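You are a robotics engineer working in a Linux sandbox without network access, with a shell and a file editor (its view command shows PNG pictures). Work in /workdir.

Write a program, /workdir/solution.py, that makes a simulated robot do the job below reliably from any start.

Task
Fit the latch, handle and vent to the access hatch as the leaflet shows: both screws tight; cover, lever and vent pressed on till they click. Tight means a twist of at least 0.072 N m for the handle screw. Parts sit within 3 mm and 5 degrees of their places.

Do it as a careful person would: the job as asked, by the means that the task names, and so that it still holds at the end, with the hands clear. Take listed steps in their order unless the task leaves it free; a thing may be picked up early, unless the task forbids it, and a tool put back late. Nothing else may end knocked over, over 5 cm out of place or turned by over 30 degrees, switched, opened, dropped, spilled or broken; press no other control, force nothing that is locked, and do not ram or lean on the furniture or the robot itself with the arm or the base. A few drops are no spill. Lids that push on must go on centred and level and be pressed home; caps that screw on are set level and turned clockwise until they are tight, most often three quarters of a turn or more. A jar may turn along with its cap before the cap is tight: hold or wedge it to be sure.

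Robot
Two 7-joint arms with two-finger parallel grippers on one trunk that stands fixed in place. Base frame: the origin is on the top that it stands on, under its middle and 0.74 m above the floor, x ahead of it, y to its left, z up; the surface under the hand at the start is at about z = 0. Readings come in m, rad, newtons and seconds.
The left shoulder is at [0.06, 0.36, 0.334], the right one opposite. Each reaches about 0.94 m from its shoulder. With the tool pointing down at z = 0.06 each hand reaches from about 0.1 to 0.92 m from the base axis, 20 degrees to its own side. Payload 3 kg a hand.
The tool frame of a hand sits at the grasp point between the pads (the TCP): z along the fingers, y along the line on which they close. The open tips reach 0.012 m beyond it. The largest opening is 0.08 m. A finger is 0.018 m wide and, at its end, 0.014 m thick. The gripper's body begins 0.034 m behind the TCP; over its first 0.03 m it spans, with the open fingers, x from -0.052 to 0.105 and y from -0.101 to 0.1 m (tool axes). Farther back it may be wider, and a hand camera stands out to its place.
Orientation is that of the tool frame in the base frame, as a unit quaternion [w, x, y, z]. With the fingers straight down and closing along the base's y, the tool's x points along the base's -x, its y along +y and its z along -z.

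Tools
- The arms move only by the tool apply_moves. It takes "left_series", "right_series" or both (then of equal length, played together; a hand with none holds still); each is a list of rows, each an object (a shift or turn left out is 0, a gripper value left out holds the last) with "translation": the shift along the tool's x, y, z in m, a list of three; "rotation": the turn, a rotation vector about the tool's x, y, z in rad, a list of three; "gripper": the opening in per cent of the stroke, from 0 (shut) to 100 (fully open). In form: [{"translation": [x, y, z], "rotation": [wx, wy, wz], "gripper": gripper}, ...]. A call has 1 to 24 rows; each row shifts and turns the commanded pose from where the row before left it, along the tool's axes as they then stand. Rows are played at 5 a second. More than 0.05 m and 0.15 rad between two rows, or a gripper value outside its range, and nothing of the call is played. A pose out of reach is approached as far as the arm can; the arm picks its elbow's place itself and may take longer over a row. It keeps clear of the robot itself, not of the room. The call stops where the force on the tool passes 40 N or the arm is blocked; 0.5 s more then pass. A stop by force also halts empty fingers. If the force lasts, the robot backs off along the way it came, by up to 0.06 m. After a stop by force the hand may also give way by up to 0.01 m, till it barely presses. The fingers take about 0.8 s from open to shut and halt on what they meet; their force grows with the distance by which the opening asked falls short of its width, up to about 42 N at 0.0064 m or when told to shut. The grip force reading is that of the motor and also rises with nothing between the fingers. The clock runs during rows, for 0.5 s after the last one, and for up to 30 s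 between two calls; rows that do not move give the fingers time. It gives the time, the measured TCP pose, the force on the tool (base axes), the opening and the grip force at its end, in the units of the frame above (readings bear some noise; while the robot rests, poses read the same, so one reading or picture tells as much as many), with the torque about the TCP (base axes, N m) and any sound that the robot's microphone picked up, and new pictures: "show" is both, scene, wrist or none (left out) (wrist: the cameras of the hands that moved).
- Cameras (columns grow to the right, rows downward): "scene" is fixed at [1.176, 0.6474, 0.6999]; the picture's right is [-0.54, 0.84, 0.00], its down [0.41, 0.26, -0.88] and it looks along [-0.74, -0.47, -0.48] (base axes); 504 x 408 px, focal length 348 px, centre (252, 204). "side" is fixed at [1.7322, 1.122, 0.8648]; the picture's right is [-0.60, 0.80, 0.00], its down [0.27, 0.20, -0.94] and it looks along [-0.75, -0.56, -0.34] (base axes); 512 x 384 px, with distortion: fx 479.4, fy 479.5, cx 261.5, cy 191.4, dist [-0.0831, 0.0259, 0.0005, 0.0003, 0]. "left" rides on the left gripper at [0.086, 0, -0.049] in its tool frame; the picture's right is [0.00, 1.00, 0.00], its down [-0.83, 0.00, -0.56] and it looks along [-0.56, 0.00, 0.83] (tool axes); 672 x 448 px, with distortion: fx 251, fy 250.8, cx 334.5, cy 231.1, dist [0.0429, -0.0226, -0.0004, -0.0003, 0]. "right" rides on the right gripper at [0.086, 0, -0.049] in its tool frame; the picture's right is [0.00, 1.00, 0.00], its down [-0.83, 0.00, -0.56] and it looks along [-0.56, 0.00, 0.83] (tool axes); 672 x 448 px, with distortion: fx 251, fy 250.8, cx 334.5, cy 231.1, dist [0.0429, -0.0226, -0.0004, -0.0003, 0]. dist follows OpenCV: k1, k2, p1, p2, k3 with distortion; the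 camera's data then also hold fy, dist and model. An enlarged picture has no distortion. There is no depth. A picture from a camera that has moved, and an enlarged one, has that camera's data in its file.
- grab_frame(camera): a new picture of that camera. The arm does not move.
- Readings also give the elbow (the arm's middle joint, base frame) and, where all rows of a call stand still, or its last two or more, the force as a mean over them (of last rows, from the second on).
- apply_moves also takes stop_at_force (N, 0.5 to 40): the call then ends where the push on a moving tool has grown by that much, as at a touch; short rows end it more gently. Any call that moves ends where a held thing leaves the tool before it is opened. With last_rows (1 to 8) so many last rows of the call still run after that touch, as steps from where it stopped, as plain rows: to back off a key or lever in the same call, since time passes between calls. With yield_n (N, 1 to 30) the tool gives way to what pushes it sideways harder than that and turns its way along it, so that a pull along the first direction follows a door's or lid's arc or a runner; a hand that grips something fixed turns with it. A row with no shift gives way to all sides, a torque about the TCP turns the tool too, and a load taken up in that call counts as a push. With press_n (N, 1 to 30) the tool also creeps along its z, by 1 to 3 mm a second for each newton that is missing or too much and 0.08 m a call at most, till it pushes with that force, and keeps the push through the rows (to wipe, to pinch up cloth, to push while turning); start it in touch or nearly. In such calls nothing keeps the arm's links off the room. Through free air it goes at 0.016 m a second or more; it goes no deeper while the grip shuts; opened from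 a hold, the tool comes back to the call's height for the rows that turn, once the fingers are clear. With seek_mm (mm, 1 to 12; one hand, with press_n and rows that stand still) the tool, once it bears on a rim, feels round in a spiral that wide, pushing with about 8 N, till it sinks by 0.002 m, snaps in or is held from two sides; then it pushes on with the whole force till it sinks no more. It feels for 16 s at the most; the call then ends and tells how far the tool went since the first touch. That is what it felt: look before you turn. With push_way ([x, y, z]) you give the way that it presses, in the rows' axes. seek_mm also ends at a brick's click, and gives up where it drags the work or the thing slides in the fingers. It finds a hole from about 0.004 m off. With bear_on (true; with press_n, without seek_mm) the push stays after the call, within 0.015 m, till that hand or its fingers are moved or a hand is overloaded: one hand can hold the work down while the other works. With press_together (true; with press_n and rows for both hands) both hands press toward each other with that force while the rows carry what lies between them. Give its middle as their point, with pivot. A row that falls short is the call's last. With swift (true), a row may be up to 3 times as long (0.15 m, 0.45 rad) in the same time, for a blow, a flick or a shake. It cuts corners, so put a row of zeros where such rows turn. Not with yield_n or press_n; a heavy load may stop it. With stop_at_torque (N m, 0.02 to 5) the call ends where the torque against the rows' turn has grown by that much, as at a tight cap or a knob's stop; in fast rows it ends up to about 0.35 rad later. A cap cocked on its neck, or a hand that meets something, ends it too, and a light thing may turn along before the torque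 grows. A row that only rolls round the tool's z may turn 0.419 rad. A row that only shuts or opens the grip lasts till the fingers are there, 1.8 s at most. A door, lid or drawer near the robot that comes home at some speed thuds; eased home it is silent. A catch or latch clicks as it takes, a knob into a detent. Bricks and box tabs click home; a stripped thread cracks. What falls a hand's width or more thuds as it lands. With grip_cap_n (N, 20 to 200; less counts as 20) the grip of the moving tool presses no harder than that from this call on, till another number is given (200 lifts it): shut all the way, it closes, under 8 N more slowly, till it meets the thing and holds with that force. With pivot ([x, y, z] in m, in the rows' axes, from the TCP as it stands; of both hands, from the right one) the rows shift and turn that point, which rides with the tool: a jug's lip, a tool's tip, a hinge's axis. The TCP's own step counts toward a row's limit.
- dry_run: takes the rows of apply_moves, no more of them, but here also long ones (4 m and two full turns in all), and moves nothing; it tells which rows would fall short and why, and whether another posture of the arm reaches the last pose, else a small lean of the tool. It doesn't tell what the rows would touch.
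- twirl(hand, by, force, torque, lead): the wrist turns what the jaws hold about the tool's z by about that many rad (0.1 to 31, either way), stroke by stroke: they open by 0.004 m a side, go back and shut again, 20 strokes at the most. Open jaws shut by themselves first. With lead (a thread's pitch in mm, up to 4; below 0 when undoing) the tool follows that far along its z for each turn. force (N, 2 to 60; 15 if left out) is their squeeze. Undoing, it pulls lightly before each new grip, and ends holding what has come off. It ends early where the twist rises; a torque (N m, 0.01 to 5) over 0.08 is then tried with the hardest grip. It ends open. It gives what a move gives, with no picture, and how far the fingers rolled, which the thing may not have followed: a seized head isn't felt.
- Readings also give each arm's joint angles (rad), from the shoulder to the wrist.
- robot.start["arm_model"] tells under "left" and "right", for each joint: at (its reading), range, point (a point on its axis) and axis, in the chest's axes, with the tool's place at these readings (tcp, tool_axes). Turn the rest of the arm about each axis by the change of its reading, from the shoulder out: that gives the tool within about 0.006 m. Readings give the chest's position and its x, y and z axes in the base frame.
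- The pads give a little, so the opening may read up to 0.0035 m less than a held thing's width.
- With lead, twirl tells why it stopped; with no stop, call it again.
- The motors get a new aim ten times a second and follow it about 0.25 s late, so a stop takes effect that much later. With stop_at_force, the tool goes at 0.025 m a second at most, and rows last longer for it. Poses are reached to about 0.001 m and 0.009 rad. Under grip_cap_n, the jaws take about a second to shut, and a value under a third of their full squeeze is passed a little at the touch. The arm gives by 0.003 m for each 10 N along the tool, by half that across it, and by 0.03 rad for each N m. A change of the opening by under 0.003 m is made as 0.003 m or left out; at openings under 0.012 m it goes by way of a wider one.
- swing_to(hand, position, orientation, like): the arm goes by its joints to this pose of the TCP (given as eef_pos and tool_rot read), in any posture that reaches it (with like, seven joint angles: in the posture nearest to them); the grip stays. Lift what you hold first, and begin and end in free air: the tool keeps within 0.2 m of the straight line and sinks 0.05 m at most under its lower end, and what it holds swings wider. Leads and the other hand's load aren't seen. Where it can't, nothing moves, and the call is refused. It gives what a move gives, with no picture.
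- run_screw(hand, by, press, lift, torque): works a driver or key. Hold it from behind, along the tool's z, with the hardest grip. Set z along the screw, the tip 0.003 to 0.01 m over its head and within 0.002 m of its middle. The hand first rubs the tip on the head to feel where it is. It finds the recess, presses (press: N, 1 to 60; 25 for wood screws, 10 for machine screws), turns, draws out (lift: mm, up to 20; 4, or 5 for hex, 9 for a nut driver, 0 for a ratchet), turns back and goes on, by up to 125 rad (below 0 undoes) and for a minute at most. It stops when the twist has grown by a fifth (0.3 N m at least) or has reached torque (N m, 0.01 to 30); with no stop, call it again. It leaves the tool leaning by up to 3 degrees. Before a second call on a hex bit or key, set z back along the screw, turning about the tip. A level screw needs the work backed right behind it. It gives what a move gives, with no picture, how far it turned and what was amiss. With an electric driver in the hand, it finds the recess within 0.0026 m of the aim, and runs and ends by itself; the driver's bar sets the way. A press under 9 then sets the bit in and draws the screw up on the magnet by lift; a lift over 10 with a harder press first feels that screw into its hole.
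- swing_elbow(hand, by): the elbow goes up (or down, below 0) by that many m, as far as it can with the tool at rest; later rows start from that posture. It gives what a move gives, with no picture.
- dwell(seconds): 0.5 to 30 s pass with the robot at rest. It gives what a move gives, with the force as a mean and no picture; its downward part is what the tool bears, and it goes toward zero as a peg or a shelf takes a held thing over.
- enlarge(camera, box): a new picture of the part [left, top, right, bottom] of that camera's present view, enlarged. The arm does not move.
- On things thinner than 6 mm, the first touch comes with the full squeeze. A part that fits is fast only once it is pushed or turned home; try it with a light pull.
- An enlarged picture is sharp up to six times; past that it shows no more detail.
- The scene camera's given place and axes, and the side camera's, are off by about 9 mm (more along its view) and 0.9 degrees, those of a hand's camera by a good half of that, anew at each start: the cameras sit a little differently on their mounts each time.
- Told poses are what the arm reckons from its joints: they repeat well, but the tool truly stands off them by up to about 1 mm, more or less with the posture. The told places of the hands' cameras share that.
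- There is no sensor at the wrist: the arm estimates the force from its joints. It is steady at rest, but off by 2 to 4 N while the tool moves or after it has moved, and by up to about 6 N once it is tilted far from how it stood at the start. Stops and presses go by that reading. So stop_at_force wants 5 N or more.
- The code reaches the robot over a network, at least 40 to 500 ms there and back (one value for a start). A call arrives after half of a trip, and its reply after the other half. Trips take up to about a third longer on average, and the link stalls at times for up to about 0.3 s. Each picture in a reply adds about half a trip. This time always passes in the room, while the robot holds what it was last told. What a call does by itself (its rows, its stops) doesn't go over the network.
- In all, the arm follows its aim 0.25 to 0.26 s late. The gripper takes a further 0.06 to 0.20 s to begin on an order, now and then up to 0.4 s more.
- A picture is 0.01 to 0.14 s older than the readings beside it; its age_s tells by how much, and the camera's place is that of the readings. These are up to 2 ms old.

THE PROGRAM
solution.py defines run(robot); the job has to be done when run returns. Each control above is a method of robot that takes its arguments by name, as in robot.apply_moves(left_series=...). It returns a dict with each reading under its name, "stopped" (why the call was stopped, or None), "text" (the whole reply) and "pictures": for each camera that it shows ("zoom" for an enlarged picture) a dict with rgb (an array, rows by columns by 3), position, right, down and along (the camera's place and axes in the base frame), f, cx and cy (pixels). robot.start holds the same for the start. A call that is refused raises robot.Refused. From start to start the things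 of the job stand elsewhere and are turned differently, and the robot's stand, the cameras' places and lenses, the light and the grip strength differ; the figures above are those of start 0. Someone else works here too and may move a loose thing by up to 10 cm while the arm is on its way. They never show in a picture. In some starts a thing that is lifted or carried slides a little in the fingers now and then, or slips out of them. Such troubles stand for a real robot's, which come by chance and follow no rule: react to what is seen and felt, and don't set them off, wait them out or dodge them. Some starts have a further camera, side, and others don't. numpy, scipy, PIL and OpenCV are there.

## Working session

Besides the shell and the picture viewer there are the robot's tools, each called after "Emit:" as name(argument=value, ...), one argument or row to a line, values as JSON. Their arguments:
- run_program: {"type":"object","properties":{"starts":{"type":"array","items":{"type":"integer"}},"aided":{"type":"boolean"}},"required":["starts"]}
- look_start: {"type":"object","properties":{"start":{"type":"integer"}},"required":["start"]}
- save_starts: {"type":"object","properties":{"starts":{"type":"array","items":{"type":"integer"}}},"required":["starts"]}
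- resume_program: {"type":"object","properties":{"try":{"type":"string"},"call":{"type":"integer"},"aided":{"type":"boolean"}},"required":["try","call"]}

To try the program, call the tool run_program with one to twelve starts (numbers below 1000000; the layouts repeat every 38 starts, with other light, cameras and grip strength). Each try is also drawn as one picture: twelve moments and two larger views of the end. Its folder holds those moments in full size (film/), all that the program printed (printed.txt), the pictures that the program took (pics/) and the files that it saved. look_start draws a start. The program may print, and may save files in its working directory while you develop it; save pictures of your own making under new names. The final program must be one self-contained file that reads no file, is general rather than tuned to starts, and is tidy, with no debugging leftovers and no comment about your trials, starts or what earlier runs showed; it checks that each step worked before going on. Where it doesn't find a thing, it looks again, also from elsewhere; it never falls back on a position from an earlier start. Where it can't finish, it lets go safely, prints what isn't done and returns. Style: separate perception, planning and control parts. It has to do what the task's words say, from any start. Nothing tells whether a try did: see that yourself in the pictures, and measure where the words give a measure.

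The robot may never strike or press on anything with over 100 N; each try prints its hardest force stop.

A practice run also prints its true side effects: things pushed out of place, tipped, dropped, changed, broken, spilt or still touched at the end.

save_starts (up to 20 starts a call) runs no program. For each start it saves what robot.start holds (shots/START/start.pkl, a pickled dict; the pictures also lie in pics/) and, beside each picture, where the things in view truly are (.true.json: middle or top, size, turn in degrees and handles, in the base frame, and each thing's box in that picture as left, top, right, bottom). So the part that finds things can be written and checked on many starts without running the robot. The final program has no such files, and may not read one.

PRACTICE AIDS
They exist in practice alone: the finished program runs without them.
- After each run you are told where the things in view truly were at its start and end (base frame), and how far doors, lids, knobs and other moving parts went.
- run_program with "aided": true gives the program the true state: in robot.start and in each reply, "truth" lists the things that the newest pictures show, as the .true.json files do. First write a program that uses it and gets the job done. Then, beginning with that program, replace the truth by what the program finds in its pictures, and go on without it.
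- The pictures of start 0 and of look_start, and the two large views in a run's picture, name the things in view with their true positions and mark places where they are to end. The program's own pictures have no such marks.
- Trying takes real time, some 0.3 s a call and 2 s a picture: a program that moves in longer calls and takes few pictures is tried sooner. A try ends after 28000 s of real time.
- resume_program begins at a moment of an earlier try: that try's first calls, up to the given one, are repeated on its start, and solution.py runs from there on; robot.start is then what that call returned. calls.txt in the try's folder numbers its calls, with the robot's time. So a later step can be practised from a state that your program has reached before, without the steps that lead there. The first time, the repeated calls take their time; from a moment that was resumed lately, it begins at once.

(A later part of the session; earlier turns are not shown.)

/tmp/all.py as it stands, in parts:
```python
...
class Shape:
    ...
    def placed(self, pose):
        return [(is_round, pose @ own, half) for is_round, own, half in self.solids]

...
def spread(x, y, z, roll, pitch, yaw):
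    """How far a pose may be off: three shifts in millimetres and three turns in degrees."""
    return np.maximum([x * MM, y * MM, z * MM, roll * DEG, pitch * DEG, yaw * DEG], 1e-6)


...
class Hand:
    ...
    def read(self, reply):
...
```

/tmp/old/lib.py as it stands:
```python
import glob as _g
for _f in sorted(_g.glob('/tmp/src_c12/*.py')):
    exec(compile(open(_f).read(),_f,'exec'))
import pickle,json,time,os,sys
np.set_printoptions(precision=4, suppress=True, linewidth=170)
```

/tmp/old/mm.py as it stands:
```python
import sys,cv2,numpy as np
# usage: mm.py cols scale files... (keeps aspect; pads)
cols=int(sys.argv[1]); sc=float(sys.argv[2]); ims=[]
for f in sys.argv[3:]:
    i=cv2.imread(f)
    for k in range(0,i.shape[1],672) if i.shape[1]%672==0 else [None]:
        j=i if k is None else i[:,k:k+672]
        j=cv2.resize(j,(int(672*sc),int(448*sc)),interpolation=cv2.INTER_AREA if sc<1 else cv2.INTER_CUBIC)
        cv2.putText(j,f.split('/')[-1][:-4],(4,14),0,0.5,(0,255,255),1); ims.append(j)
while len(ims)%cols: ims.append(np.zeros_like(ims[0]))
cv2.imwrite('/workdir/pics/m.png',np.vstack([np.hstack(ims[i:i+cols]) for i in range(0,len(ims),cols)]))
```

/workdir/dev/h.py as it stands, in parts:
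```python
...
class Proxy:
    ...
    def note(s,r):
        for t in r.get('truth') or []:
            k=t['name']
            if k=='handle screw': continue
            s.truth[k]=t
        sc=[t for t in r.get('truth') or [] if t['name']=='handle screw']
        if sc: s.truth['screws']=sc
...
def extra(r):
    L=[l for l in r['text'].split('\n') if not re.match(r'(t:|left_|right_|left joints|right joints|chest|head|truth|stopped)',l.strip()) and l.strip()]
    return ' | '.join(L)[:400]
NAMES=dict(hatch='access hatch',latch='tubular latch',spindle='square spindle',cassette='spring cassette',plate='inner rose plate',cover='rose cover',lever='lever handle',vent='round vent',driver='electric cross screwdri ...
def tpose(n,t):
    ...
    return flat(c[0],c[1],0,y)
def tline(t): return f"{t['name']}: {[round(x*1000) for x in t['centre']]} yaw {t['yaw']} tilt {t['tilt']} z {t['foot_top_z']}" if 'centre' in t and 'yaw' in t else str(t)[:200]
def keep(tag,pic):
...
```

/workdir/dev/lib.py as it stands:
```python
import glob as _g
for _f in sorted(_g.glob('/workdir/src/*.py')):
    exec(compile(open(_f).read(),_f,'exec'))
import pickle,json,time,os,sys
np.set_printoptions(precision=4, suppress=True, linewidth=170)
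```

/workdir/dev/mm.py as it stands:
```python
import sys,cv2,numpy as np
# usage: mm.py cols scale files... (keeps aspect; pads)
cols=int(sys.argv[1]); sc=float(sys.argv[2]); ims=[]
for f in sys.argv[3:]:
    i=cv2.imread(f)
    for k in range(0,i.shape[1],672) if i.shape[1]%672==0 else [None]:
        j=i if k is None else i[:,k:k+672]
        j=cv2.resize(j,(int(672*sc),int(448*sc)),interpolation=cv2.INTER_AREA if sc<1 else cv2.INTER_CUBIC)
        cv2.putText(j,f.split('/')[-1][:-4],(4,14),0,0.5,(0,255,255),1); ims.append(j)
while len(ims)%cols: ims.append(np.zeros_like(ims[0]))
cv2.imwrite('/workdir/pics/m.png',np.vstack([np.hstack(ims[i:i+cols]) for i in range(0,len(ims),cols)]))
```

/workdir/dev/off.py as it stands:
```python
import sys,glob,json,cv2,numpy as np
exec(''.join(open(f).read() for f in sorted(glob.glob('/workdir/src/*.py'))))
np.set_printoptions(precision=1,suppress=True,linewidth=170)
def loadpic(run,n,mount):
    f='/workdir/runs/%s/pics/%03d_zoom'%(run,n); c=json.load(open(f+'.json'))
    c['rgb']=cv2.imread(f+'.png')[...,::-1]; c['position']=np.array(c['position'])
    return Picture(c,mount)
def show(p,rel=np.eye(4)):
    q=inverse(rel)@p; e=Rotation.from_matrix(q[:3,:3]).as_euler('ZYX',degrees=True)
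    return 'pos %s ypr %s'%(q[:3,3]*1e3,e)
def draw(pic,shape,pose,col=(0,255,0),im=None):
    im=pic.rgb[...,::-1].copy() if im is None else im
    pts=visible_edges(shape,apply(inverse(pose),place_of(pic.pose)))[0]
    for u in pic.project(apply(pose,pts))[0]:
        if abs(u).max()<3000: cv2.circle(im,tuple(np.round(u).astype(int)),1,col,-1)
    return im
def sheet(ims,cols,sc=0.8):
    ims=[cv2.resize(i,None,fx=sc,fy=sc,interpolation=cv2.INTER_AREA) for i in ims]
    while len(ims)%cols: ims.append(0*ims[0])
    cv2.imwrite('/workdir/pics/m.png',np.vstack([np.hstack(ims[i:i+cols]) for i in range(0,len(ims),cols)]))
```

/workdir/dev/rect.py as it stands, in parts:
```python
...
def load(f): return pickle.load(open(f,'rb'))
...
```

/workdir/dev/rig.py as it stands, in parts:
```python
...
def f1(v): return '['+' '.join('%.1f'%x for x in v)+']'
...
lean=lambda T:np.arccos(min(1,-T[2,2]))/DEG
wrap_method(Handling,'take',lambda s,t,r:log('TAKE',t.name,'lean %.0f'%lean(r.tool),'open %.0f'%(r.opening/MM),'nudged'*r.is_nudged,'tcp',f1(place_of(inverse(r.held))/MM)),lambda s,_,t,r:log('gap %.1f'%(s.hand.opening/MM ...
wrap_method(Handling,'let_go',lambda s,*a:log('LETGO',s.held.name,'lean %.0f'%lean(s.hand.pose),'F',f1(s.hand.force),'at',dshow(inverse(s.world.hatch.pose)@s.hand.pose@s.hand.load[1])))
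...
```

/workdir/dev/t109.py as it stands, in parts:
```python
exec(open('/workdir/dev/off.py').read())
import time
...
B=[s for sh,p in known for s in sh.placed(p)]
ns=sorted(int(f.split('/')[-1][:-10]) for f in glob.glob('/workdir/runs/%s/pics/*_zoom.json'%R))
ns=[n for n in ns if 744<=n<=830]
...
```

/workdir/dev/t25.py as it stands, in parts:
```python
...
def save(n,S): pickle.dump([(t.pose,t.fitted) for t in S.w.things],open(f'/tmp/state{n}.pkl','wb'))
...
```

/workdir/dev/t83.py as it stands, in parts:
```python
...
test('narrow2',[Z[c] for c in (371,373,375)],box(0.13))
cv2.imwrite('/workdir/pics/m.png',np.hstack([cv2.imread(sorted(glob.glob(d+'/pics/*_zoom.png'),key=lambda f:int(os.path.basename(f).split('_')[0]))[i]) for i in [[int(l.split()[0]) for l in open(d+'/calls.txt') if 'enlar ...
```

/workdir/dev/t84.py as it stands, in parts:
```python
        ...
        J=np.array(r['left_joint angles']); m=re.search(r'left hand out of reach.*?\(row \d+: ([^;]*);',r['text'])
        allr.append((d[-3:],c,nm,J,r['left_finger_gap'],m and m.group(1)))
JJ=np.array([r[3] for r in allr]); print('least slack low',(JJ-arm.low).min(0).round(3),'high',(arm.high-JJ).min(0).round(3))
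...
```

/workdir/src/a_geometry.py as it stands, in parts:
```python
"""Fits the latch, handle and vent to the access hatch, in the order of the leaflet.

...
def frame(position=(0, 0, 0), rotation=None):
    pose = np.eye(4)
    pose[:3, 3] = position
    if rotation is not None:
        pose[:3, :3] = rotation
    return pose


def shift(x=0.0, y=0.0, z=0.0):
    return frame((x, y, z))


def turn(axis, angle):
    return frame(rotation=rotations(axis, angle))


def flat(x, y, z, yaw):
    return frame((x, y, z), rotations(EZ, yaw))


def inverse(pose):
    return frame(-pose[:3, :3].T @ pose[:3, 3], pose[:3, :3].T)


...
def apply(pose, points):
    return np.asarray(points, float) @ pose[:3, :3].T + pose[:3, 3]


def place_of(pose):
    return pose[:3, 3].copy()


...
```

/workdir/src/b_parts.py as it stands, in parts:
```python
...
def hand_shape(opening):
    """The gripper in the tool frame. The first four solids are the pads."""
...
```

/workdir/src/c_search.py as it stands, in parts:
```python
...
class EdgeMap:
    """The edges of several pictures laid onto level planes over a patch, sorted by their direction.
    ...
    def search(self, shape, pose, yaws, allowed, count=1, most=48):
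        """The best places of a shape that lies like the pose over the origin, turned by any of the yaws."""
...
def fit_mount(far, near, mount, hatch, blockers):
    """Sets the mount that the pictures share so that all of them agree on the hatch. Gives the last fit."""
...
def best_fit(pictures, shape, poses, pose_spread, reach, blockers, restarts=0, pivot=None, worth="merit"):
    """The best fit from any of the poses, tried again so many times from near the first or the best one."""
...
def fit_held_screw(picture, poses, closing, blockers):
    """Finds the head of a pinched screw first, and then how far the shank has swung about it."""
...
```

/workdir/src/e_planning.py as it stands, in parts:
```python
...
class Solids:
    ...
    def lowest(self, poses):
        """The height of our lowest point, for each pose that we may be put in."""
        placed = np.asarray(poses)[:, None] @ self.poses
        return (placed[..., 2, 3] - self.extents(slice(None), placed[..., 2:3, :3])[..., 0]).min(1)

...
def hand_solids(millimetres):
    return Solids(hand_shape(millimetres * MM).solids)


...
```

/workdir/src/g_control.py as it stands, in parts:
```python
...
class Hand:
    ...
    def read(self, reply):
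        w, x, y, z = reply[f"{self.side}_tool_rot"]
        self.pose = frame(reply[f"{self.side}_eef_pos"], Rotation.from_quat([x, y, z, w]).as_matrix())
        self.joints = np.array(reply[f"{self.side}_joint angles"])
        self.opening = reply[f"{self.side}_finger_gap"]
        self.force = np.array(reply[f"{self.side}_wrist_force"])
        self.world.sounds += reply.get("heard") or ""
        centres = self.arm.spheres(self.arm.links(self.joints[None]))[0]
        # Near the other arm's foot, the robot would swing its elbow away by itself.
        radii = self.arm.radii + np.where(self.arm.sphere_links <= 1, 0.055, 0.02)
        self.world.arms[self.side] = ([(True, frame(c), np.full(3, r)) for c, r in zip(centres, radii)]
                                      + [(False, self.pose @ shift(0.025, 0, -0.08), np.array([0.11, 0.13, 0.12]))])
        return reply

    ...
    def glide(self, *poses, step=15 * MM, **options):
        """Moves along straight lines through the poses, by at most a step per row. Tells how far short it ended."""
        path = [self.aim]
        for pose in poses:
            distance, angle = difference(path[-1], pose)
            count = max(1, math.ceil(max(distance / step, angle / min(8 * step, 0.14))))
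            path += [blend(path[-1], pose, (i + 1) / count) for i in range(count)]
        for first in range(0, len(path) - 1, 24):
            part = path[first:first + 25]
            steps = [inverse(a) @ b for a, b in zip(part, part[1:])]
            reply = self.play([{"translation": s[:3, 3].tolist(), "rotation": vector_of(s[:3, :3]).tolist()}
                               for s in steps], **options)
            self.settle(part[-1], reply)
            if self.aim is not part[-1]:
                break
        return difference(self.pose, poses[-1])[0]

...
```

```bash
cd /workdir; cat src/f_choices.py
```

```text
# ======================================================================================
# Planning: views and grasps
# ======================================================================================

def downward(yaw, pitch=0.0):
    """The tool pointing down with its camera facing along yaw; pitch turns the camera downward."""
    return rotations(EZ, yaw) @ rotations(EY, pitch) @ np.diag([-1.0, 1.0, -1.0])


def cheapest(space, now, options, count=1, limit=12):
    """Of options (cost, poses), so many of the best that the arm can reach, as (cost, poses, posture)."""
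    found = []
    for cost, poses in sorted(options, key=lambda option: option[0]):
        if len(found) >= limit or len(found) >= count and cost >= found[count - 1][0]:
            break
        posture, strain = space.best_posture(now, *poses)
        if posture is not None:
            found = sorted([*found, (cost + strain, poses, posture)], key=lambda option: option[0])
    return found[:count]


def plan_views(hand, points, distance, slant, earlier=(), azimuth=None, without=()):
    """Tool poses that show the points well, and from another side than earlier eyes did."""
    space, solids, middle = hand.space(), hand.world.solids(without), points.mean(0)
    offset = place_of(hand.TOLD_MOUNT)
    options = []
    for around, lean, scale in itertools.product(np.arange(16) * math.pi / 8, (0, -14 * DEG, 14 * DEG), (1, 1.4, 1.9)):
        way = bearing(around, slant + lean)
        eye = middle + way * distance * scale
        cost = 5 * hidden(points, eye, solids).mean() + abs(lean) + 1.5 * (scale - 1)
        cost += sum(4 * max(0.0, 0.8 - angle_between(way, other - middle)) for other in earlier)
        cost += 0 if azimuth is None else 2 * abs(wrap(around - azimuth))
        rotation = downward(around + math.pi, max(0.0, 26 * DEG - slant - lean) + min(0.0, 45 * DEG - slant - lean))
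        pose = frame(eye - rotation @ offset, rotation)
        if hand.load is not None:
            cost += 8 * pose[2, 3] + 30 * max(0.0, hand.world.overhang(place_of(pose)) + 0.06)
        options.append((cost + 0.2 * difference(pose, hand.pose)[1], [pose]))
    free = space.gaps([poses[0] for _, poses in options]) > Space.FREE + 5 * MM
    return cheapest(space, hand.joints, itertools.compress(options, free), 4)


def plan_rest(hand):
    """A pose high over the arm's own foot, out of the other arm's way."""
    side = np.sign(hand.arm.shoulder[1])
    return frame(hand.arm.shoulder + (0.27, 0.14 * side, 0.17), downward(0.5 * side))


class Grasps:
    """Ways to hold a part: tool poses in its frame, the points pinched, the widths there and costs."""

    TIP = 12 * MM

    def __init__(self, rows):
        self.poses, self.points, self.widths, self.costs = (np.array(column) for column in zip(*rows))

    @classmethod
    def in_use(cls, hand):
        return cls([(inverse(hand.load[1]), np.zeros(3), hand.opening + 1 * MM, 0.0)])


@functools.lru_cache(maxsize=None)
def grasps_of(kind):
    """All the ways to hold a kind of part in which only the pads touch it."""
    rows, own = [], Solids(kind.shape.solids)
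    for rank, (point, axis, width, past) in enumerate(kind.pinches):
        spots = [(0, depth) for depth in np.linspace(3 * MM, Grasps.TIP - past, 7 if past < 9 * MM else 1)]
        if 0 < past < 9 * MM:
            spots += itertools.product((-4.5 * MM, 4.5 * MM), np.arange(5 * MM, Grasps.TIP - past, 1.7 * MM)[[0, -1]])
        poses, costs = [], []
        for sign, angle, (across, depth) in itertools.product((1, -1), np.arange(48) * 7.5 * DEG, spots):
            rotation = rotations(axis, angle) @ axes_from(np.cross(axis, EY if axis[0] == 1 else EX), sign * axis)
            shallow = (depth - 3 * MM) / max(Grasps.TIP - past - 3 * MM, 1 * MM)
            poses.append(frame(point - rotation @ (across, 0, depth), rotation))
            costs.append(0.15 * rank + 0.8 * shallow ** 2 + 40 * abs(across))
        gaps = own.gaps(hand_solids(round(width / MM + 3)), poses)
        clear = (gaps[:, 4:].min(1) > 1 * MM) & (gaps[:, :4].min(1) > 0.8 * MM)
        rows += [(poses[i], point, width, costs[i]) for i in np.nonzero(clear)[0]]
    return Grasps(rows)


Reach = collections.namedtuple("Reach", "cost grasp held opening tool out over is_nudged")


class Access:
    """The ways in which a hand can get at a part that is at some pose, to take it or to leave it there.

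    Empty, the hand comes from "out" or goes there; with the part it passes through "over".
    The part travels the given way for its last stretch. With a nudge, a turn about the vertical
    and a shift toward one finger, the hand stands off by so much and the closing fingers move the part.
    """

    def __init__(self, hand, kind, pose, play, without=(), way=-0.03 * EZ, grasps=None, wanted=True, nudge=(0, 0)):
        self.hand, self.kind, self.pose, self.way, self.without = hand, kind, pose, way, without
        self.grasps = grasps = grasps or grasps_of(kind)
        self.part, self.solved, self.is_nudged = Solids(kind.shape.placed(pose)), {}, any(nudge)
        copies = pose @ np.array(kind.symmetries)
        upward = np.einsum("ci,gij->gcj", copies[:, 2, :3], grasps.poses[:, :3, :3])
        lean, roll = np.arccos(-upward[..., 2].clip(-1, 1)), np.arcsin(np.abs(upward[..., 1]).clip(0, 1))
        most_roll = 8 * DEG if kind.is_round and len(grasps.costs) > 1 else 40 * DEG
        # Pinched by its ends, a part that is askew would be turned away instead of into line.
        wanted = wanted & ((grasps.widths < 1.6 * kind.radius) | (nudge[0] == 0))
        possible = (lean < 62 * DEG) & (roll < most_roll) & wanted[:, None]
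        self.grasp, self.copy = np.nonzero(possible)
        self.costs = 0.6 * (lean[possible] / (30 * DEG)) ** 2 + 2 * roll[possible]
        self.tools = copies[self.copy] @ grasps.poses[self.grasp]
        room = play + 2 * abs(nudge[1]) + min(2 * kind.radius, 0.06) * math.sin(abs(nudge[0]))
        self.openings = np.minimum(grasps.widths[self.grasp] + room, hand.FULL_OPENING)
        if self.is_nudged:
            points = (np.einsum("nij,nj->ni", copies[self.copy, :3, :3], grasps.points[self.grasp])
                      + copies[self.copy, :3, 3])
            self.tools[:, :3, 3] -= points
            self.tools = turn(EZ, nudge[0]) @ self.tools
            self.tools[:, :3, 3] += points + unit(self.tools[:, :3, 1] * (1, 1, 0)) * nudge[1]
        for tool in hand.world.mishaps:
            self.costs[(np.einsum("nij,ij->n", self.tools[:, :3, :3], tool[:3, :3]) > 2.93)
                       & (np.linalg.norm(self.tools[:, :3, 3] - tool[:3, 3], axis=1) < 15 * MM)] = np.inf
        self.obstacles = hand.world.obstacles(hand.side, without)
        for opening in set(self.openings):
            these = np.nonzero(self.openings == opening)[0]
            self.costs[these] += self.tightness(opening, self.tools[these])
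        self.priors = np.full(len(grasps.costs), np.inf)
        np.minimum.at(self.priors, self.grasp, self.costs)
        self.usable = self.priors < np.inf

    def tightness(self, opening, tools):
        fingers = hand_solids(round(opening / MM))
        gaps = self.obstacles.gaps(fingers, tools, 8 * MM, 0.0) - Space.BODY_MARGIN
        tips, body = gaps[:, :4].min(1), gaps[:, 4:].min(1)
        free = (tips > 0.5 * MM) & (body > 0)
        if self.is_nudged and free.any():
            free[free] = self.part.gaps(fingers, tools[free], 2 * MM).min(1) > 1.5 * MM
        tightness = 0.4 * np.maximum(1 - tips / (2 * MM), 0) + 0.5 * np.maximum(1 - body / (6 * MM), 0)
        return np.where(free, tightness, np.inf)

    def way_out(self, space, tool):
        """The poses by which the empty hand gets clear: straight up, or first back along the fingers."""
        play = np.clip(self.part.gaps(space.hand, [tool]).min() - 1 * MM, 0, 2 * MM)
        for back in (0, 0.025, 0.045, 0.08):
            turning = tool @ shift(z=-back)
            poses = [blend(tool, turning, share) for share in np.linspace(0, 1, 7)[1:-1]]
            poses += [moved(turning, EZ * height) for height in np.arange(0, 0.25, 0.01)]
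            from_part = self.part.gaps(space.hand, poses).min(1)
            # Fingers that had to back out from under the part must be well clear of it before they rise.
            from_part[5:] -= 6 * MM if back else play
            gaps = np.minimum(space.hand_gaps(poses), from_part)
            free = np.nonzero(np.minimum(gaps, space.hand.lowest(poses) - Space.CLUTTER)[8:] > Space.FREE + 4 * MM)[0]
            if len(free) and gaps[:8 + free[0]].min() > 0:
                return [turning, poses[8 + free[0]]] if back else [poses[8 + free[0]]]
        return None

    def way_over(self, space, tool):
        """The poses by which the hand gets clear with the part. It may brush what the part lay against."""
        start = moved(tool, -self.way)
        upright = self.way[2] < 0
        for back in (0, 0.025, 0.045, 0.08) if upright else (0,):
            lifted = tool if back else start
            turning = moved(lifted, EZ * 3 * MM) @ shift(z=-back) if back else start
            over = space.lifted(turning)
            if over is not None:
                poses = [blend(a, b, share) for a, b in ((tool, turning), (turning, over))
                         for share in np.arange(1, 9) / 8]
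                brushing = self.obstacles.gaps(space.carried, [tool, *poses]).min(1)
                if space.hand_gaps(poses).min() > -0.5 * MM and brushing.min() > min(brushing[0], 0) - 2 * MM:
                    return [turning, over]
        return None

    def reach(self, row):
        hand, index, tool = self.hand, self.grasp[row], self.tools[row]
        empty = Space(hand.world, hand.arm, self.openings[row], None, self.without)
        held = inverse(self.kind.symmetries[self.copy[row]] @ self.grasps.poses[index])
        loaded = Space(hand.world, hand.arm, self.grasps.widths[index], (self.kind, held), self.without)
        if self.is_nudged:
            before, after = (self.obstacles.gaps(loaded.carried, [pose]).min()
                             for pose in (self.pose @ inverse(held), tool))
            if after < min(before, 0) - 1.5 * MM:
                return None
        if not len(empty.postures(tool)[0]):
            return None
        out = self.way_out(empty, tool)
        over = out and self.way_over(loaded, tool)
        if not over:
            return None
        cost = self.costs[row] + empty.best_posture(hand.joints, *out[::-1], tool, *over)[1]
        return Reach(cost, index, held, self.openings[row], tool, out, over, self.is_nudged) if cost < np.inf else None

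    def solve(self, index):
        """The best reach with one of the grasps, or None."""
        if index not in self.solved:
            rows, best = np.nonzero((self.grasp == index) & (self.costs < np.inf))[0], None
            priors = self.costs[rows] + [0.3 * difference(self.tools[row], self.hand.pose)[1] for row in rows]
            for prior, row in sorted(zip(priors, rows)):
                if best is not None and prior >= best.cost:
                    break
                reach = self.reach(row)
                best = reach if best is None or reach and reach.cost < best.cost else best
            self.solved[index] = best
            if best is None:
                self.priors[index], self.usable[index] = np.inf, False
        return self.solved[index]


class Choice:
    """Accesses to several places as one. Each comes with the cost of choosing it."""

    def __init__(self, options):
        self.options, self.grasps = options, options[0][1].grasps
        self.priors = np.min([cost + access.priors for cost, access in options], 0)
        self.usable = self.priors < np.inf

    def solve(self, index):
        reaches = [reach._replace(cost=reach.cost + cost) for cost, access in self.options
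                   if access.usable[index] and (reach := access.solve(index))]
        if not reaches:
            self.priors[index], self.usable[index] = np.inf, False
        return min(reaches, key=lambda reach: reach.cost, default=None)


def best_transfer(*accesses, patience=80):
    """The cost and the reaches of the best grasp that serves at all the places, or None."""
    grasps = accesses[0].grasps
    priors = grasps.costs + sum(access.priors for access in accesses)
    best, found = None, 0
    for _ in range(patience):
        index = np.argmin(priors)
        if priors[index] == np.inf or best is not None and (priors[index] > best[0] - 0.5 or found > 5):
            break
        reaches = list(itertools.takewhile(bool, (access.solve(index) for access in accesses)))
        alike = np.einsum("gij,ij->g", grasps.poses[:, :3, :3], grasps.poses[index, :3, :3]) > 2.9
        priors[alike] += 0.05 if len(reaches) == len(accesses) else 0.7
        priors[index] = np.inf
        if len(reaches) == len(accesses):
            found += 1
            cost = grasps.costs[index] + sum(reach.cost for reach in reaches)
            best = (cost, *reaches) if best is None or cost < best[0] else best
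    return best
```

```bash
cd /workdir; cat > dev/t110.py <<'E'
exec(open('/workdir/dev/off.py').read())
import pickle,os
R=sys.argv[1]
ns=sorted(int(f.split('/')[-1][:-10]) for f in glob.glob('/workdir/runs/%s/pics/*_zoom.json'%R))
fn='/tmp/mount_%s.npy'%R
if os.path.exists(fn): m=np.load(fn)
else:
    m=np.eye(4); P=[loadpic(R,k,m) for k in ns[:15]]
    e=EdgeMap(P[:12],np.eye(4),np.array([[0.1,-0.6],[1.0,0.7]]),4*MM)
    _,pose=e.search(HATCH.shape,np.eye(4),np.arange(180)*2*DEG,True,most=120)[0]
    h=max((Fit(P[:12],HATCH.shape,pose@turn(EZ,half),spread(8,8,0,0,0,3),r,[],mount_spread=MOUNT_SPREAD) for half in (0,math.pi) for r in (16*MM,30*MM)),key=lambda f:f.score)
    fit=fit_mount(P[:12],P[12:],m,h.pose,[]); np.save(fn,m)
hx,hy,hyaw=map(float,sys.argv[2:5])
H=flat(hx,hy,0,hyaw*DEG+np.pi)@shift(y=.0045)
ims=[]
for n in map(int,sys.argv[5:]):
    n2=ns[ns.index(n)+1]
    a,b=loadpic(R,n,m),loadpic(R,n2,m); tool=a.told@inverse(Hand.TOLD_MOUNT)
    pl=best_fit([b],PLATE_IN_RECESS,[H@SEATS[3].home],spread(1.5,1.5,0,0,0,0.3),3*MM,SPINDLE.shape.placed(H@SEATS[1].home)+hand_shape(.008).placed(tool)[:9],6)
    g=[frame(place_of(tool)+tool[:3,2]*d*MM-2*MM*EZ) for d in (5,8)]
    f=fit_held_screw(a,g,tool[:3,1],[])
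    held=inverse(tool)@f.pose
    tip=apply(f.pose,np.array([0,0,-.0221]))
    print(n,'plate %.2f'%pl.score,show(pl.pose,H@SEATS[3].home),'screw %.2f'%f.score,'head in tool',place_of(held)*1e3,'axis',(f.pose[:3,2]*57.3),'tip',apply(inverse(pl.pose),tip)*1e3+[0,0,52.5],'tcp z %.1f'%(tool[2,3]*1e3),'low %.1f'%(hand_solids(8).lowest([tool])[0]*1e3))
    ims+=[draw(a,SCREW.shape,f.pose),draw(b,PLATE_IN_RECESS,pl.pose)]
sheet(ims,4,0.5)
E
python dev/t110.py 051_start433 .516 .173 39 334 389 392 400 410 417 424 432 439
```

```text
334 plate 0.70 pos [ 0.5  0.9 -0. ] ypr [-0.1 -0.   0. ] screw 0.85 head in tool [ 0.4  0.1 12.7] axis [-6.6 -3.9 56.8] tip [-23.5   0.5  63.7] tcp z 95.4 low 81.7
389 plate 0.84 pos [ 0.7  1.4 -0. ] ypr [-0.  0. -0.] screw 0.81 head in tool [ 0.3  0.2 12.4] axis [ 4.4 11.6 55.9] tip [ 25.3   3.5 104.3] tcp z 135.7 low 122.1
392 plate 0.77 pos [ 0.6  1.6 -0. ] ypr [-0.1 -0.  -0. ] screw 0.79 head in tool [ 1.2  0.2 12.8] axis [-2.3 -7.2 56.8] tip [18.1 -1.3 64.2] tcp z 95.5 low 81.9
400 plate 0.80 pos [ 0.6  1.8 -0. ] ypr [ 0.1 -0.  -0. ] screw 0.79 head in tool [ 1.2  0.2 12.9] axis [-2.4 -7.4 56.8] tip [18.3 -1.6 64.3] tcp z 95.6 low 82.0
410 plate 0.77 pos [ 0.4  1.7 -0. ] ypr [-0.6  0.  -0. ] screw 0.79 head in tool [ 1.1  0.3 12.9] axis [-3.2 -6.2 56.9] tip [18.5 -1.2 63.5] tcp z 95.0 low 81.4
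417 plate 0.69 pos [ 0.2  1.4 -0. ] ypr [-1.  0. -0.] screw 0.79 head in tool [ 1.1  0.3 13. ] axis [-4.  -8.2 56.6] tip [18.3 -1.3 63.9] tcp z 95.1 low 81.8
424 plate 0.70 pos [ 0.3  1.1 -0. ] ypr [-0.9  0.  -0. ] screw 0.79 head in tool [ 1.   0.3 12.9] axis [-2. -6. 57.] tip [17.8 -0.6 64.3] tcp z 95.6 low 82.5
432 plate 0.68 pos [-0.1  0.6 -0. ] ypr [-0.2 -0.  -0. ] screw 0.78 head in tool [ 0.6  0.2 12.7] axis [-0.4  0.4 57.3] tip [20.1 -0.8 63.5] tcp z 95.1 low 81.8
439 plate 0.66 pos [ 0.1  0.7 -0. ] ypr [-0.3 -0.  -0. ] screw 0.79 head in tool [ 1.1  0.3 12.8] axis [-4.  -6.6 56.8] tip [18.1 -0.8 64. ] tcp z 95.0 low 81.5
```

View /workdir/pics/m.png

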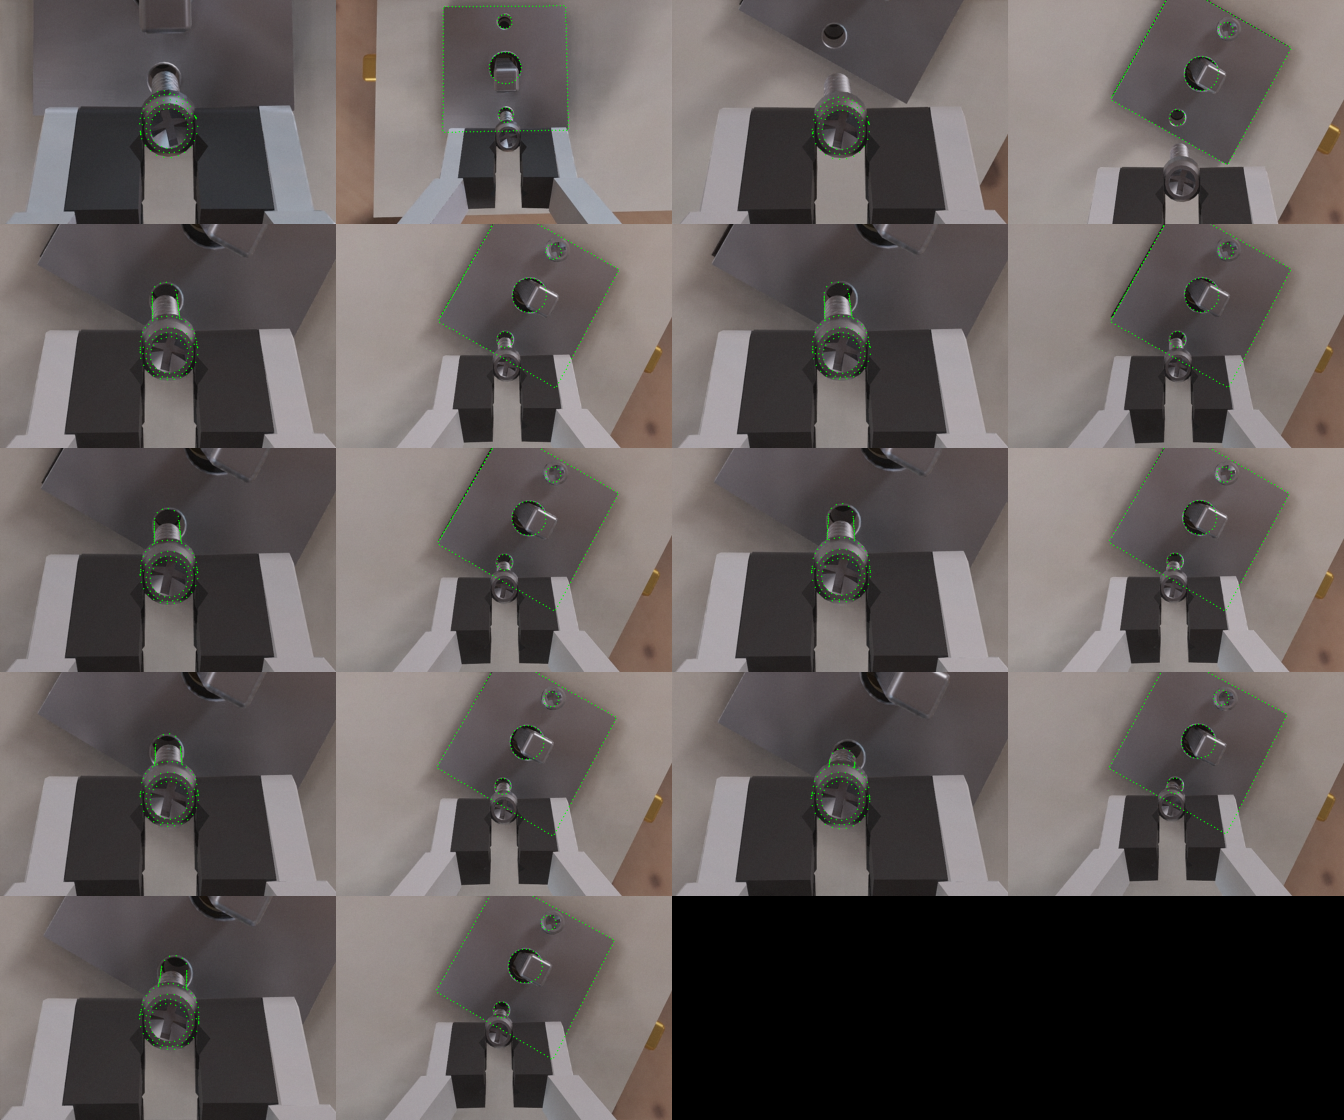

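```bash
cd /workdir; tail -3 runs/051_start429/calls.txt; sed -n 186,212p runs/051_start429/calls.txt | tr '\n' ';'; ls runs/051_start429/pics | grep zoom.png | sed 's/_zoom.png//' | sort -n | awk '$1>215 && $1<260' | tr '\n' ' '; cat > dev/exp.py <<'E'
from rig import *
def run(robot):
    robot=Proxy(robot); print_=builtins.print
    s='left' if robot.start['left_finger_gap']<.02 else 'right'
    def rep(tag,r):
        print_(tag,'z %.1f'%(r[s+'_eef_pos'][2]/MM),f1(np.array(r[s+'_eef_pos'][:2])/MM),'F',f1(r[s+'_wrist_force']),'gap %.1f'%(r[s+'_finger_gap']/MM),(r.get('stopped') or '')[:60])
    def truth():
        r=robot.enlarge(camera=s,box=[200,160,470,340])
        for t in r.get('truth') or []:
            if t['name'] in('inner rose plate','handle screw','access hatch','square spindle'): print_('   ',t['name'],t.get('centre'),t.get('yaw'),t.get('tilt'),t.get('foot_top_z'))
    r=robot.start; rep('start',r); truth()
    w,x,y,z=r[s+'_tool_rot']; R=Rotation.from_quat([x,y,z,w]).as_matrix(); print_('tool z',R[:,2].round(3),'x',R[:,0].round(3))
    down=R.T@np.array([0,0,-1.])
    r=robot.apply_moves(**{s+'_series':[{'gripper':(r[s+'_finger_gap']+.006)/.0008}]}); rep('open',r); truth()
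    for i in range(6):
        r=robot.apply_moves(**{s+'_series':[{'translation':(-down*.002).tolist()}]*2+[{},{}]}); rep('up',r)
    truth()
E
```

```text
469 724.5 s enlarge
470 728.0 s swing_to
471 728.1 s enlarge
186 317.4 s enlarge;187 318.6 s apply_moves;188 321.2 s apply_moves;189 322.1 s apply_moves;190 323.9 s apply_moves;191 324.0 s enlarge;192 326.3 s swing_to;193 329.6 s swing_to;194 329.6 s enlarge;195 330.1 s enlarge;196 331.4 s apply_moves;197 331.5 s enlarge;198 332.0 s enlarge;199 332.9 s apply_moves;200 334.9 s apply_moves;201 336.6 s apply_moves;202 336.7 s enlarge;203 339.1 s apply_moves;204 340.0 s apply_moves;205 342.0 s apply_moves;206 343.3 s apply_moves;207 345.3 s swing_to;208 345.4 s enlarge;209 347.9 s swing_to;210 348.0 s enlarge;211 350.0 s swing_to;212 350.1 s enlarge;219 224 227 228 230 231 236 242 244 246 249 251 253 255 257 259 
```

Emit:
resume_program(
  try="051_start429",
  call=203,
  aided=true,
)

```text
start 429: the program ran to its end; ended at 349 s after 10 calls; force stops 0; side effects: none; picture: runs/053_start429/film.png
truly, at the start (base frame, m): access hatch middle [0.528, 0.11, 0.029], turned 180.0 degrees; tubular latch middle [0.573, 0.315, 0.009], turned -139.0 degrees; square spindle middle [0.261, 0.212, 0.04], turned 180.0 degrees; spring cassette middle [0.688, 0.207, 0.005], turned -165.0 degrees; inner rose plate middle [0.768, 0.088, 0.005], turned 101.0 degrees; handle screw middle [0.526, 0.232, 0.003], turned -176.0 degrees; handle screw middle [0.461, 0.251, 0.003], turned 163.0 degrees; rose cover middle [0.764, 0.197, 0.008], turned 18.0 degrees; lever handle middle [0.39, 0.339, 0.022], turned 94.0 degrees; round vent middle [0.708, 0.293, 0.011], turned 10.0 degrees; access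 hatch leaflet middle [0.528, -0.114, 0.203], turned 180.0 degrees; electric cross screwdriver middle [0.293, 0.091, 0.159], turned 180.0 degrees; way bar (green end pushed in: it drives in; red: o middle [0.293, 0.096, 0.108], slid to 0.005 (shut -0.005, open 0.005); heating manifold leaflet middle [0.522, -0.331, 0.203], turned 0.0 degrees; electric cross screwdriver shaft middle [0.293, 0.09, 0.055], turned to -0.0 degrees (shut 0.0, open 360.0)
truly, at the end (base frame, m): access hatch middle [0.528, 0.11, 0.029], turned 180.0 degrees; tubular latch middle [0.466, 0.179, 0.031], turned -180.0 degrees; square spindle middle [0.468, 0.152, 0.054], turned -180.0 degrees; spring cassette middle [0.467, 0.153, 0.045], turned 156.0 degrees; inner rose plate middle [0.466, 0.153, 0.057], turned 180.0 degrees; handle screw middle [0.447, 0.153, 0.057], turned 18.0 degrees; handle screw middle [0.461, 0.251, 0.003], turned 163.0 degrees; rose cover middle [0.764, 0.197, 0.008], turned 18.0 degrees; lever handle middle [0.39, 0.339, 0.022], turned 94.0 degrees; round vent middle [0.708, 0.293, 0.011], turned 10.0 degrees; way bar (green end pushed in: it drives in; red: o middle [0.293, 0.096, 0.108], slid to 0.005 (shut -0.005, open 0.005); electric cross screwdriver shaft middle [0.293, 0.09, 0.055], turned to -0.0 degrees (shut 0.0, open 360.0); electric cross screwdriver middle [0.293, 0.091, 0.159], turned 180.0 degrees; access hatch leaflet middle [0.528, -0.114, 0.203], turned 180.0 degrees; heating manifold leaflet middle [0.522, -0.331, 0.203], turned 0.0 degrees
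truly, parts that move: way bar (green end pushed in: it drives in; red: o slides from -5 (shut) to 5 (open) mm: 5 at the start, 5 to 5 on the way, 5 at the end; electric cross screwdriver shaft turns from 0 (shut) to 360 (open) degrees: -0 at the start, -0 to -0 on the way, -0 at the end
start z 77.9 [454.7 152.1] F [-0.2 -0.4 1.9] gap 7.8 
    access hatch [0.528, 0.11, 0.029] 180.0 0 [0.0, 0.057]
    square spindle [0.468, 0.152, 0.054] -180.0 5 [0.018, 0.09]
    inner rose plate [0.466, 0.153, 0.057] 180.0 0 [0.052, 0.062]
    handle screw [0.445, 0.152, 0.063] 17.0 1 [0.05, 0.076]
    handle screw [0.461, 0.251, 0.003] 163.0 83 [-0.004, 0.01]
tool z [-0.605  0.032 -0.795] x [-0.796 -0.032  0.604]
open z 77.9 [454.7 152.1] F [-0.4 -0.5 2.0] gap 13.9 
    access hatch [0.528, 0.11, 0.029] 180.0 0 [0.0, 0.057]
    square spindle [0.468, 0.152, 0.054] -180.0 5 [0.018, 0.09]
    inner rose plate [0.466, 0.153, 0.057] 180.0 0 [0.052, 0.062]
    handle screw [0.447, 0.153, 0.057] 18.0 0 [0.044, 0.07]
    handle screw [0.461, 0.251, 0.003] 163.0 83 [-0.004, 0.01]
up z 81.3 [455.0 152.0] F [0.1 -0.6 -0.3] gap 13.9 
up z 85.5 [454.7 152.1] F [0.4 -0.3 -0.9] gap 13.9 
up z 89.3 [454.9 152.0] F [0.8 -0.5 -1.9] gap 13.9 
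up z 93.1 [455.2 152.5] F [0.3 -0.8 -1.8] gap 13.9 
up z 97.3 [455.1 152.4] F [0.0 -0.3 -0.8] gap 13.9 
up z 101.7 [455.1 152.5] F [-0.7 -0.8 -1.9] gap 13.9 
    access hatch [0.528, 0.11, 0.029] 180.0 0 [0.0, 0.057]
    square spindle [0.468, 0.152, 0.054] -180.0 5 [0.018, 0.09]
    inner rose plate [0.466, 0.153, 0.057] 180.0 0 [0.052, 0.062]
    handle screw [0.447, 0.153, 0.057] 18.0 0 [0.044, 0.07]
    handle screw [0.461, 0.251, 0.003] 163.0 83 [-0.004, 0.01]
```

```bash
cd /workdir; cat > dev/exp.py <<'E'
from rig import *
def run(robot):
    print_=builtins.print; r=robot.start
    for s in ('left',):
        w,x,y,z=r[s+'_tool_rot']; R=Rotation.from_quat([x,y,z,w]).as_matrix()
        print_('z %.1f'%(r[s+'_eef_pos'][2]/MM),f1(np.array(r[s+'_eef_pos'][:2])/MM),'F',f1(r[s+'_wrist_force']),'gap %.1f'%(r[s+'_finger_gap']/MM),r.get('stopped'),R[:,2].round(2),extra(r))
    r=robot.enlarge(camera=s,box=[170,120,500,340])
E
```

```text
(no output)
```

Emit:
resume_program(
  try="051_start429",
  call=205,
)

```text
start 429: the program ran to its end; ended at 342 s after 1 calls; force stops 0; side effects: none; picture: runs/054_start429/film.png
truly, at the start (base frame, m): access hatch middle [0.528, 0.11, 0.029], turned 180.0 degrees; tubular latch middle [0.573, 0.315, 0.009], turned -139.0 degrees; square spindle middle [0.261, 0.212, 0.04], turned 180.0 degrees; spring cassette middle [0.688, 0.207, 0.005], turned -165.0 degrees; inner rose plate middle [0.768, 0.088, 0.005], turned 101.0 degrees; handle screw middle [0.526, 0.232, 0.003], turned -176.0 degrees; handle screw middle [0.461, 0.251, 0.003], turned 163.0 degrees; rose cover middle [0.764, 0.197, 0.008], turned 18.0 degrees; lever handle middle [0.39, 0.339, 0.022], turned 94.0 degrees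; round vent middle [0.708, 0.293, 0.011], turned 10.0 degrees; access hatch leaflet middle [0.528, -0.114, 0.203], turned 180.0 degrees; electric cross screwdriver middle [0.293, 0.091, 0.159], turned 180.0 degrees; way bar (green end pushed in: it drives in; red: o middle [0.293, 0.096, 0.108], slid to 0.005 (shut -0.005, open 0.005); heating manifold leaflet middle [0.522, -0.331, 0.203], turned 0.0 degrees; electric cross screwdriver shaft middle [0.293, 0.09, 0.055], turned to -0.0 degrees (shut 0.0, open 360.0)
truly, at the end (base frame, m): access hatch middle [0.528, 0.11, 0.029], turned 180.0 degrees; tubular latch middle [0.466, 0.179, 0.031], turned -180.0 degrees; square spindle middle [0.468, 0.152, 0.054], turned -180.0 degrees; spring cassette middle [0.467, 0.153, 0.045], turned 156.0 degrees; inner rose plate middle [0.466, 0.153, 0.057], turned 180.0 degrees; handle screw middle [0.447, 0.153, 0.057], turned 17.0 degrees; handle screw middle [0.461, 0.251, 0.003], turned 163.0 degrees; rose cover middle [0.764, 0.197, 0.008], turned 18.0 degrees; lever handle middle [0.39, 0.339, 0.022], turned 94.0 degrees; round vent middle [0.708, 0.293, 0.011], turned 10.0 degrees; electric cross screwdriver middle [0.293, 0.091, 0.159], turned 180.0 degrees; electric cross screwdriver shaft middle [0.293, 0.09, 0.055], turned to -0.0 degrees (shut 0.0, open 360.0); access hatch leaflet middle [0.528, -0.114, 0.203], turned 180.0 degrees; heating manifold leaflet middle [0.522, -0.331, 0.203], turned 0.0 degrees
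truly, parts that move: way bar (green end pushed in: it drives in; red: o slides from -5 (shut) to 5 (open) mm: 5 at the start, 5 to 5 on the way, 5 at the end; electric cross screwdriver shaft turns from 0 (shut) to 360 (open) degrees: -0 at the start, -0 to -0 on the way, -0 at the end
z 128.2 [454.6 152.2] F [-1.5 0.1 -2.0] gap 13.9 None [-0.6   0.03 -0.8 ]
```

Emit:
resume_program(
  try="051_start429",
  call=207,
)

```text
start 429: the program ran to its end; ended at 345 s after 1 calls; force stops 0; side effects: none; picture: runs/055_start429/film.png
truly, at the start (base frame, m): access hatch middle [0.528, 0.11, 0.029], turned 180.0 degrees; tubular latch middle [0.573, 0.315, 0.009], turned -139.0 degrees; square spindle middle [0.261, 0.212, 0.04], turned 180.0 degrees; spring cassette middle [0.688, 0.207, 0.005], turned -165.0 degrees; inner rose plate middle [0.768, 0.088, 0.005], turned 101.0 degrees; handle screw middle [0.526, 0.232, 0.003], turned -176.0 degrees; handle screw middle [0.461, 0.251, 0.003], turned 163.0 degrees; rose cover middle [0.764, 0.197, 0.008], turned 18.0 degrees; lever handle middle [0.39, 0.339, 0.022], turned 94.0 degrees; round vent middle [0.708, 0.293, 0.011], turned 10.0 degrees; access hatch leaflet middle [0.528, -0.114, 0.203], turned 180.0 degrees; electric cross screwdriver middle [0.293, 0.091, 0.159], turned 180.0 degrees; way bar (green end pushed in: it drives in; red: o middle [0.293, 0.096, 0.108], slid to 0.005 (shut -0.005, open 0.005); heating manifold leaflet middle [0.522, -0.331, 0.203], turned 0.0 degrees; electric cross screwdriver shaft middle [0.293, 0.09, 0.055], turned to -0.0 degrees (shut 0.0, open 360.0)
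truly, at the end (base frame, m): access hatch middle [0.528, 0.11, 0.029], turned 180.0 degrees; tubular latch middle [0.466, 0.179, 0.031], turned -180.0 degrees; square spindle middle [0.468, 0.152, 0.054], turned -180.0 degrees; spring cassette middle [0.467, 0.153, 0.045], turned 156.0 degrees; inner rose plate middle [0.466, 0.153, 0.057], turned 180.0 degrees; handle screw middle [0.447, 0.153, 0.057], turned 17.0 degrees; handle screw middle [0.461, 0.251, 0.003], turned 163.0 degrees; rose cover middle [0.764, 0.197, 0.008], turned 18.0 degrees; lever handle middle [0.39, 0.339, 0.022], turned 94.0 degrees; round vent middle [0.708, 0.293, 0.011], turned 10.0 degrees; electric cross screwdriver middle [0.293, 0.091, 0.159], turned 180.0 degrees; electric cross screwdriver shaft middle [0.293, 0.09, 0.055], turned to -0.0 degrees (shut 0.0, open 360.0); access hatch leaflet middle [0.528, -0.114, 0.203], turned 180.0 degrees; heating manifold leaflet middle [0.522, -0.331, 0.203], turned 0.0 degrees
truly, parts that move: way bar (green end pushed in: it drives in; red: o slides from -5 (shut) to 5 (open) mm: 5 at the start, 5 to 5 on the way, 5 at the end; electric cross screwdriver shaft turns from 0 (shut) to 360 (open) degrees: -0 at the start, -0 to -0 on the way, -0 at the end
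z 136.2 [455.7 152.6] F [1.2 -0.8 -2.2] gap 79.9 None [ 0.  0. -1.]
```

```bash
cd /workdir; cat runs/051_start429/printed.txt | head -4; P=runs/051_start429/pics; python dev/mm.py 3 0.66 $P/230_zoom.png $P/236_zoom.png $P/242_zoom.png $P/244_zoom.png $P/246_zoom.png $P/249_zoom.png $P/251_zoom.png $(ls runs/055_start429/pics/*zoom.png | tail -1) $(ls runs/054_start429/pics/*zoom.png | tail -1); python - <<'E'
import json
for n in (236,242,244,246): 
    j=json.load(open('/workdir/runs/051_start429/pics/%d_zoom.json'%n)); print(n,j['position'],j['along'])
E
```

```text
Trouble while trying to fit the first screw: the rose plate is not where it was.
Trouble while trying to fit the first screw: the rose plate is not where it was.
Trouble while trying to fit the first screw: the rose plate is not where it was.
Trouble while trying to fit the first screw: the rose plate is not where it was.
236 [0.4164, 0.1479, 0.1882] [-0.0542, 0.0426, -0.9976]
242 [0.3703, 0.1518, 0.1854] [0.5626, -0.0007, -0.8268]
244 [0.4069, 0.0563, 0.1632] [0.2163, 0.5358, -0.8162]
246 [0.4638, -0.041, 0.3041] [0.2149, 0.5179, -0.828]
```

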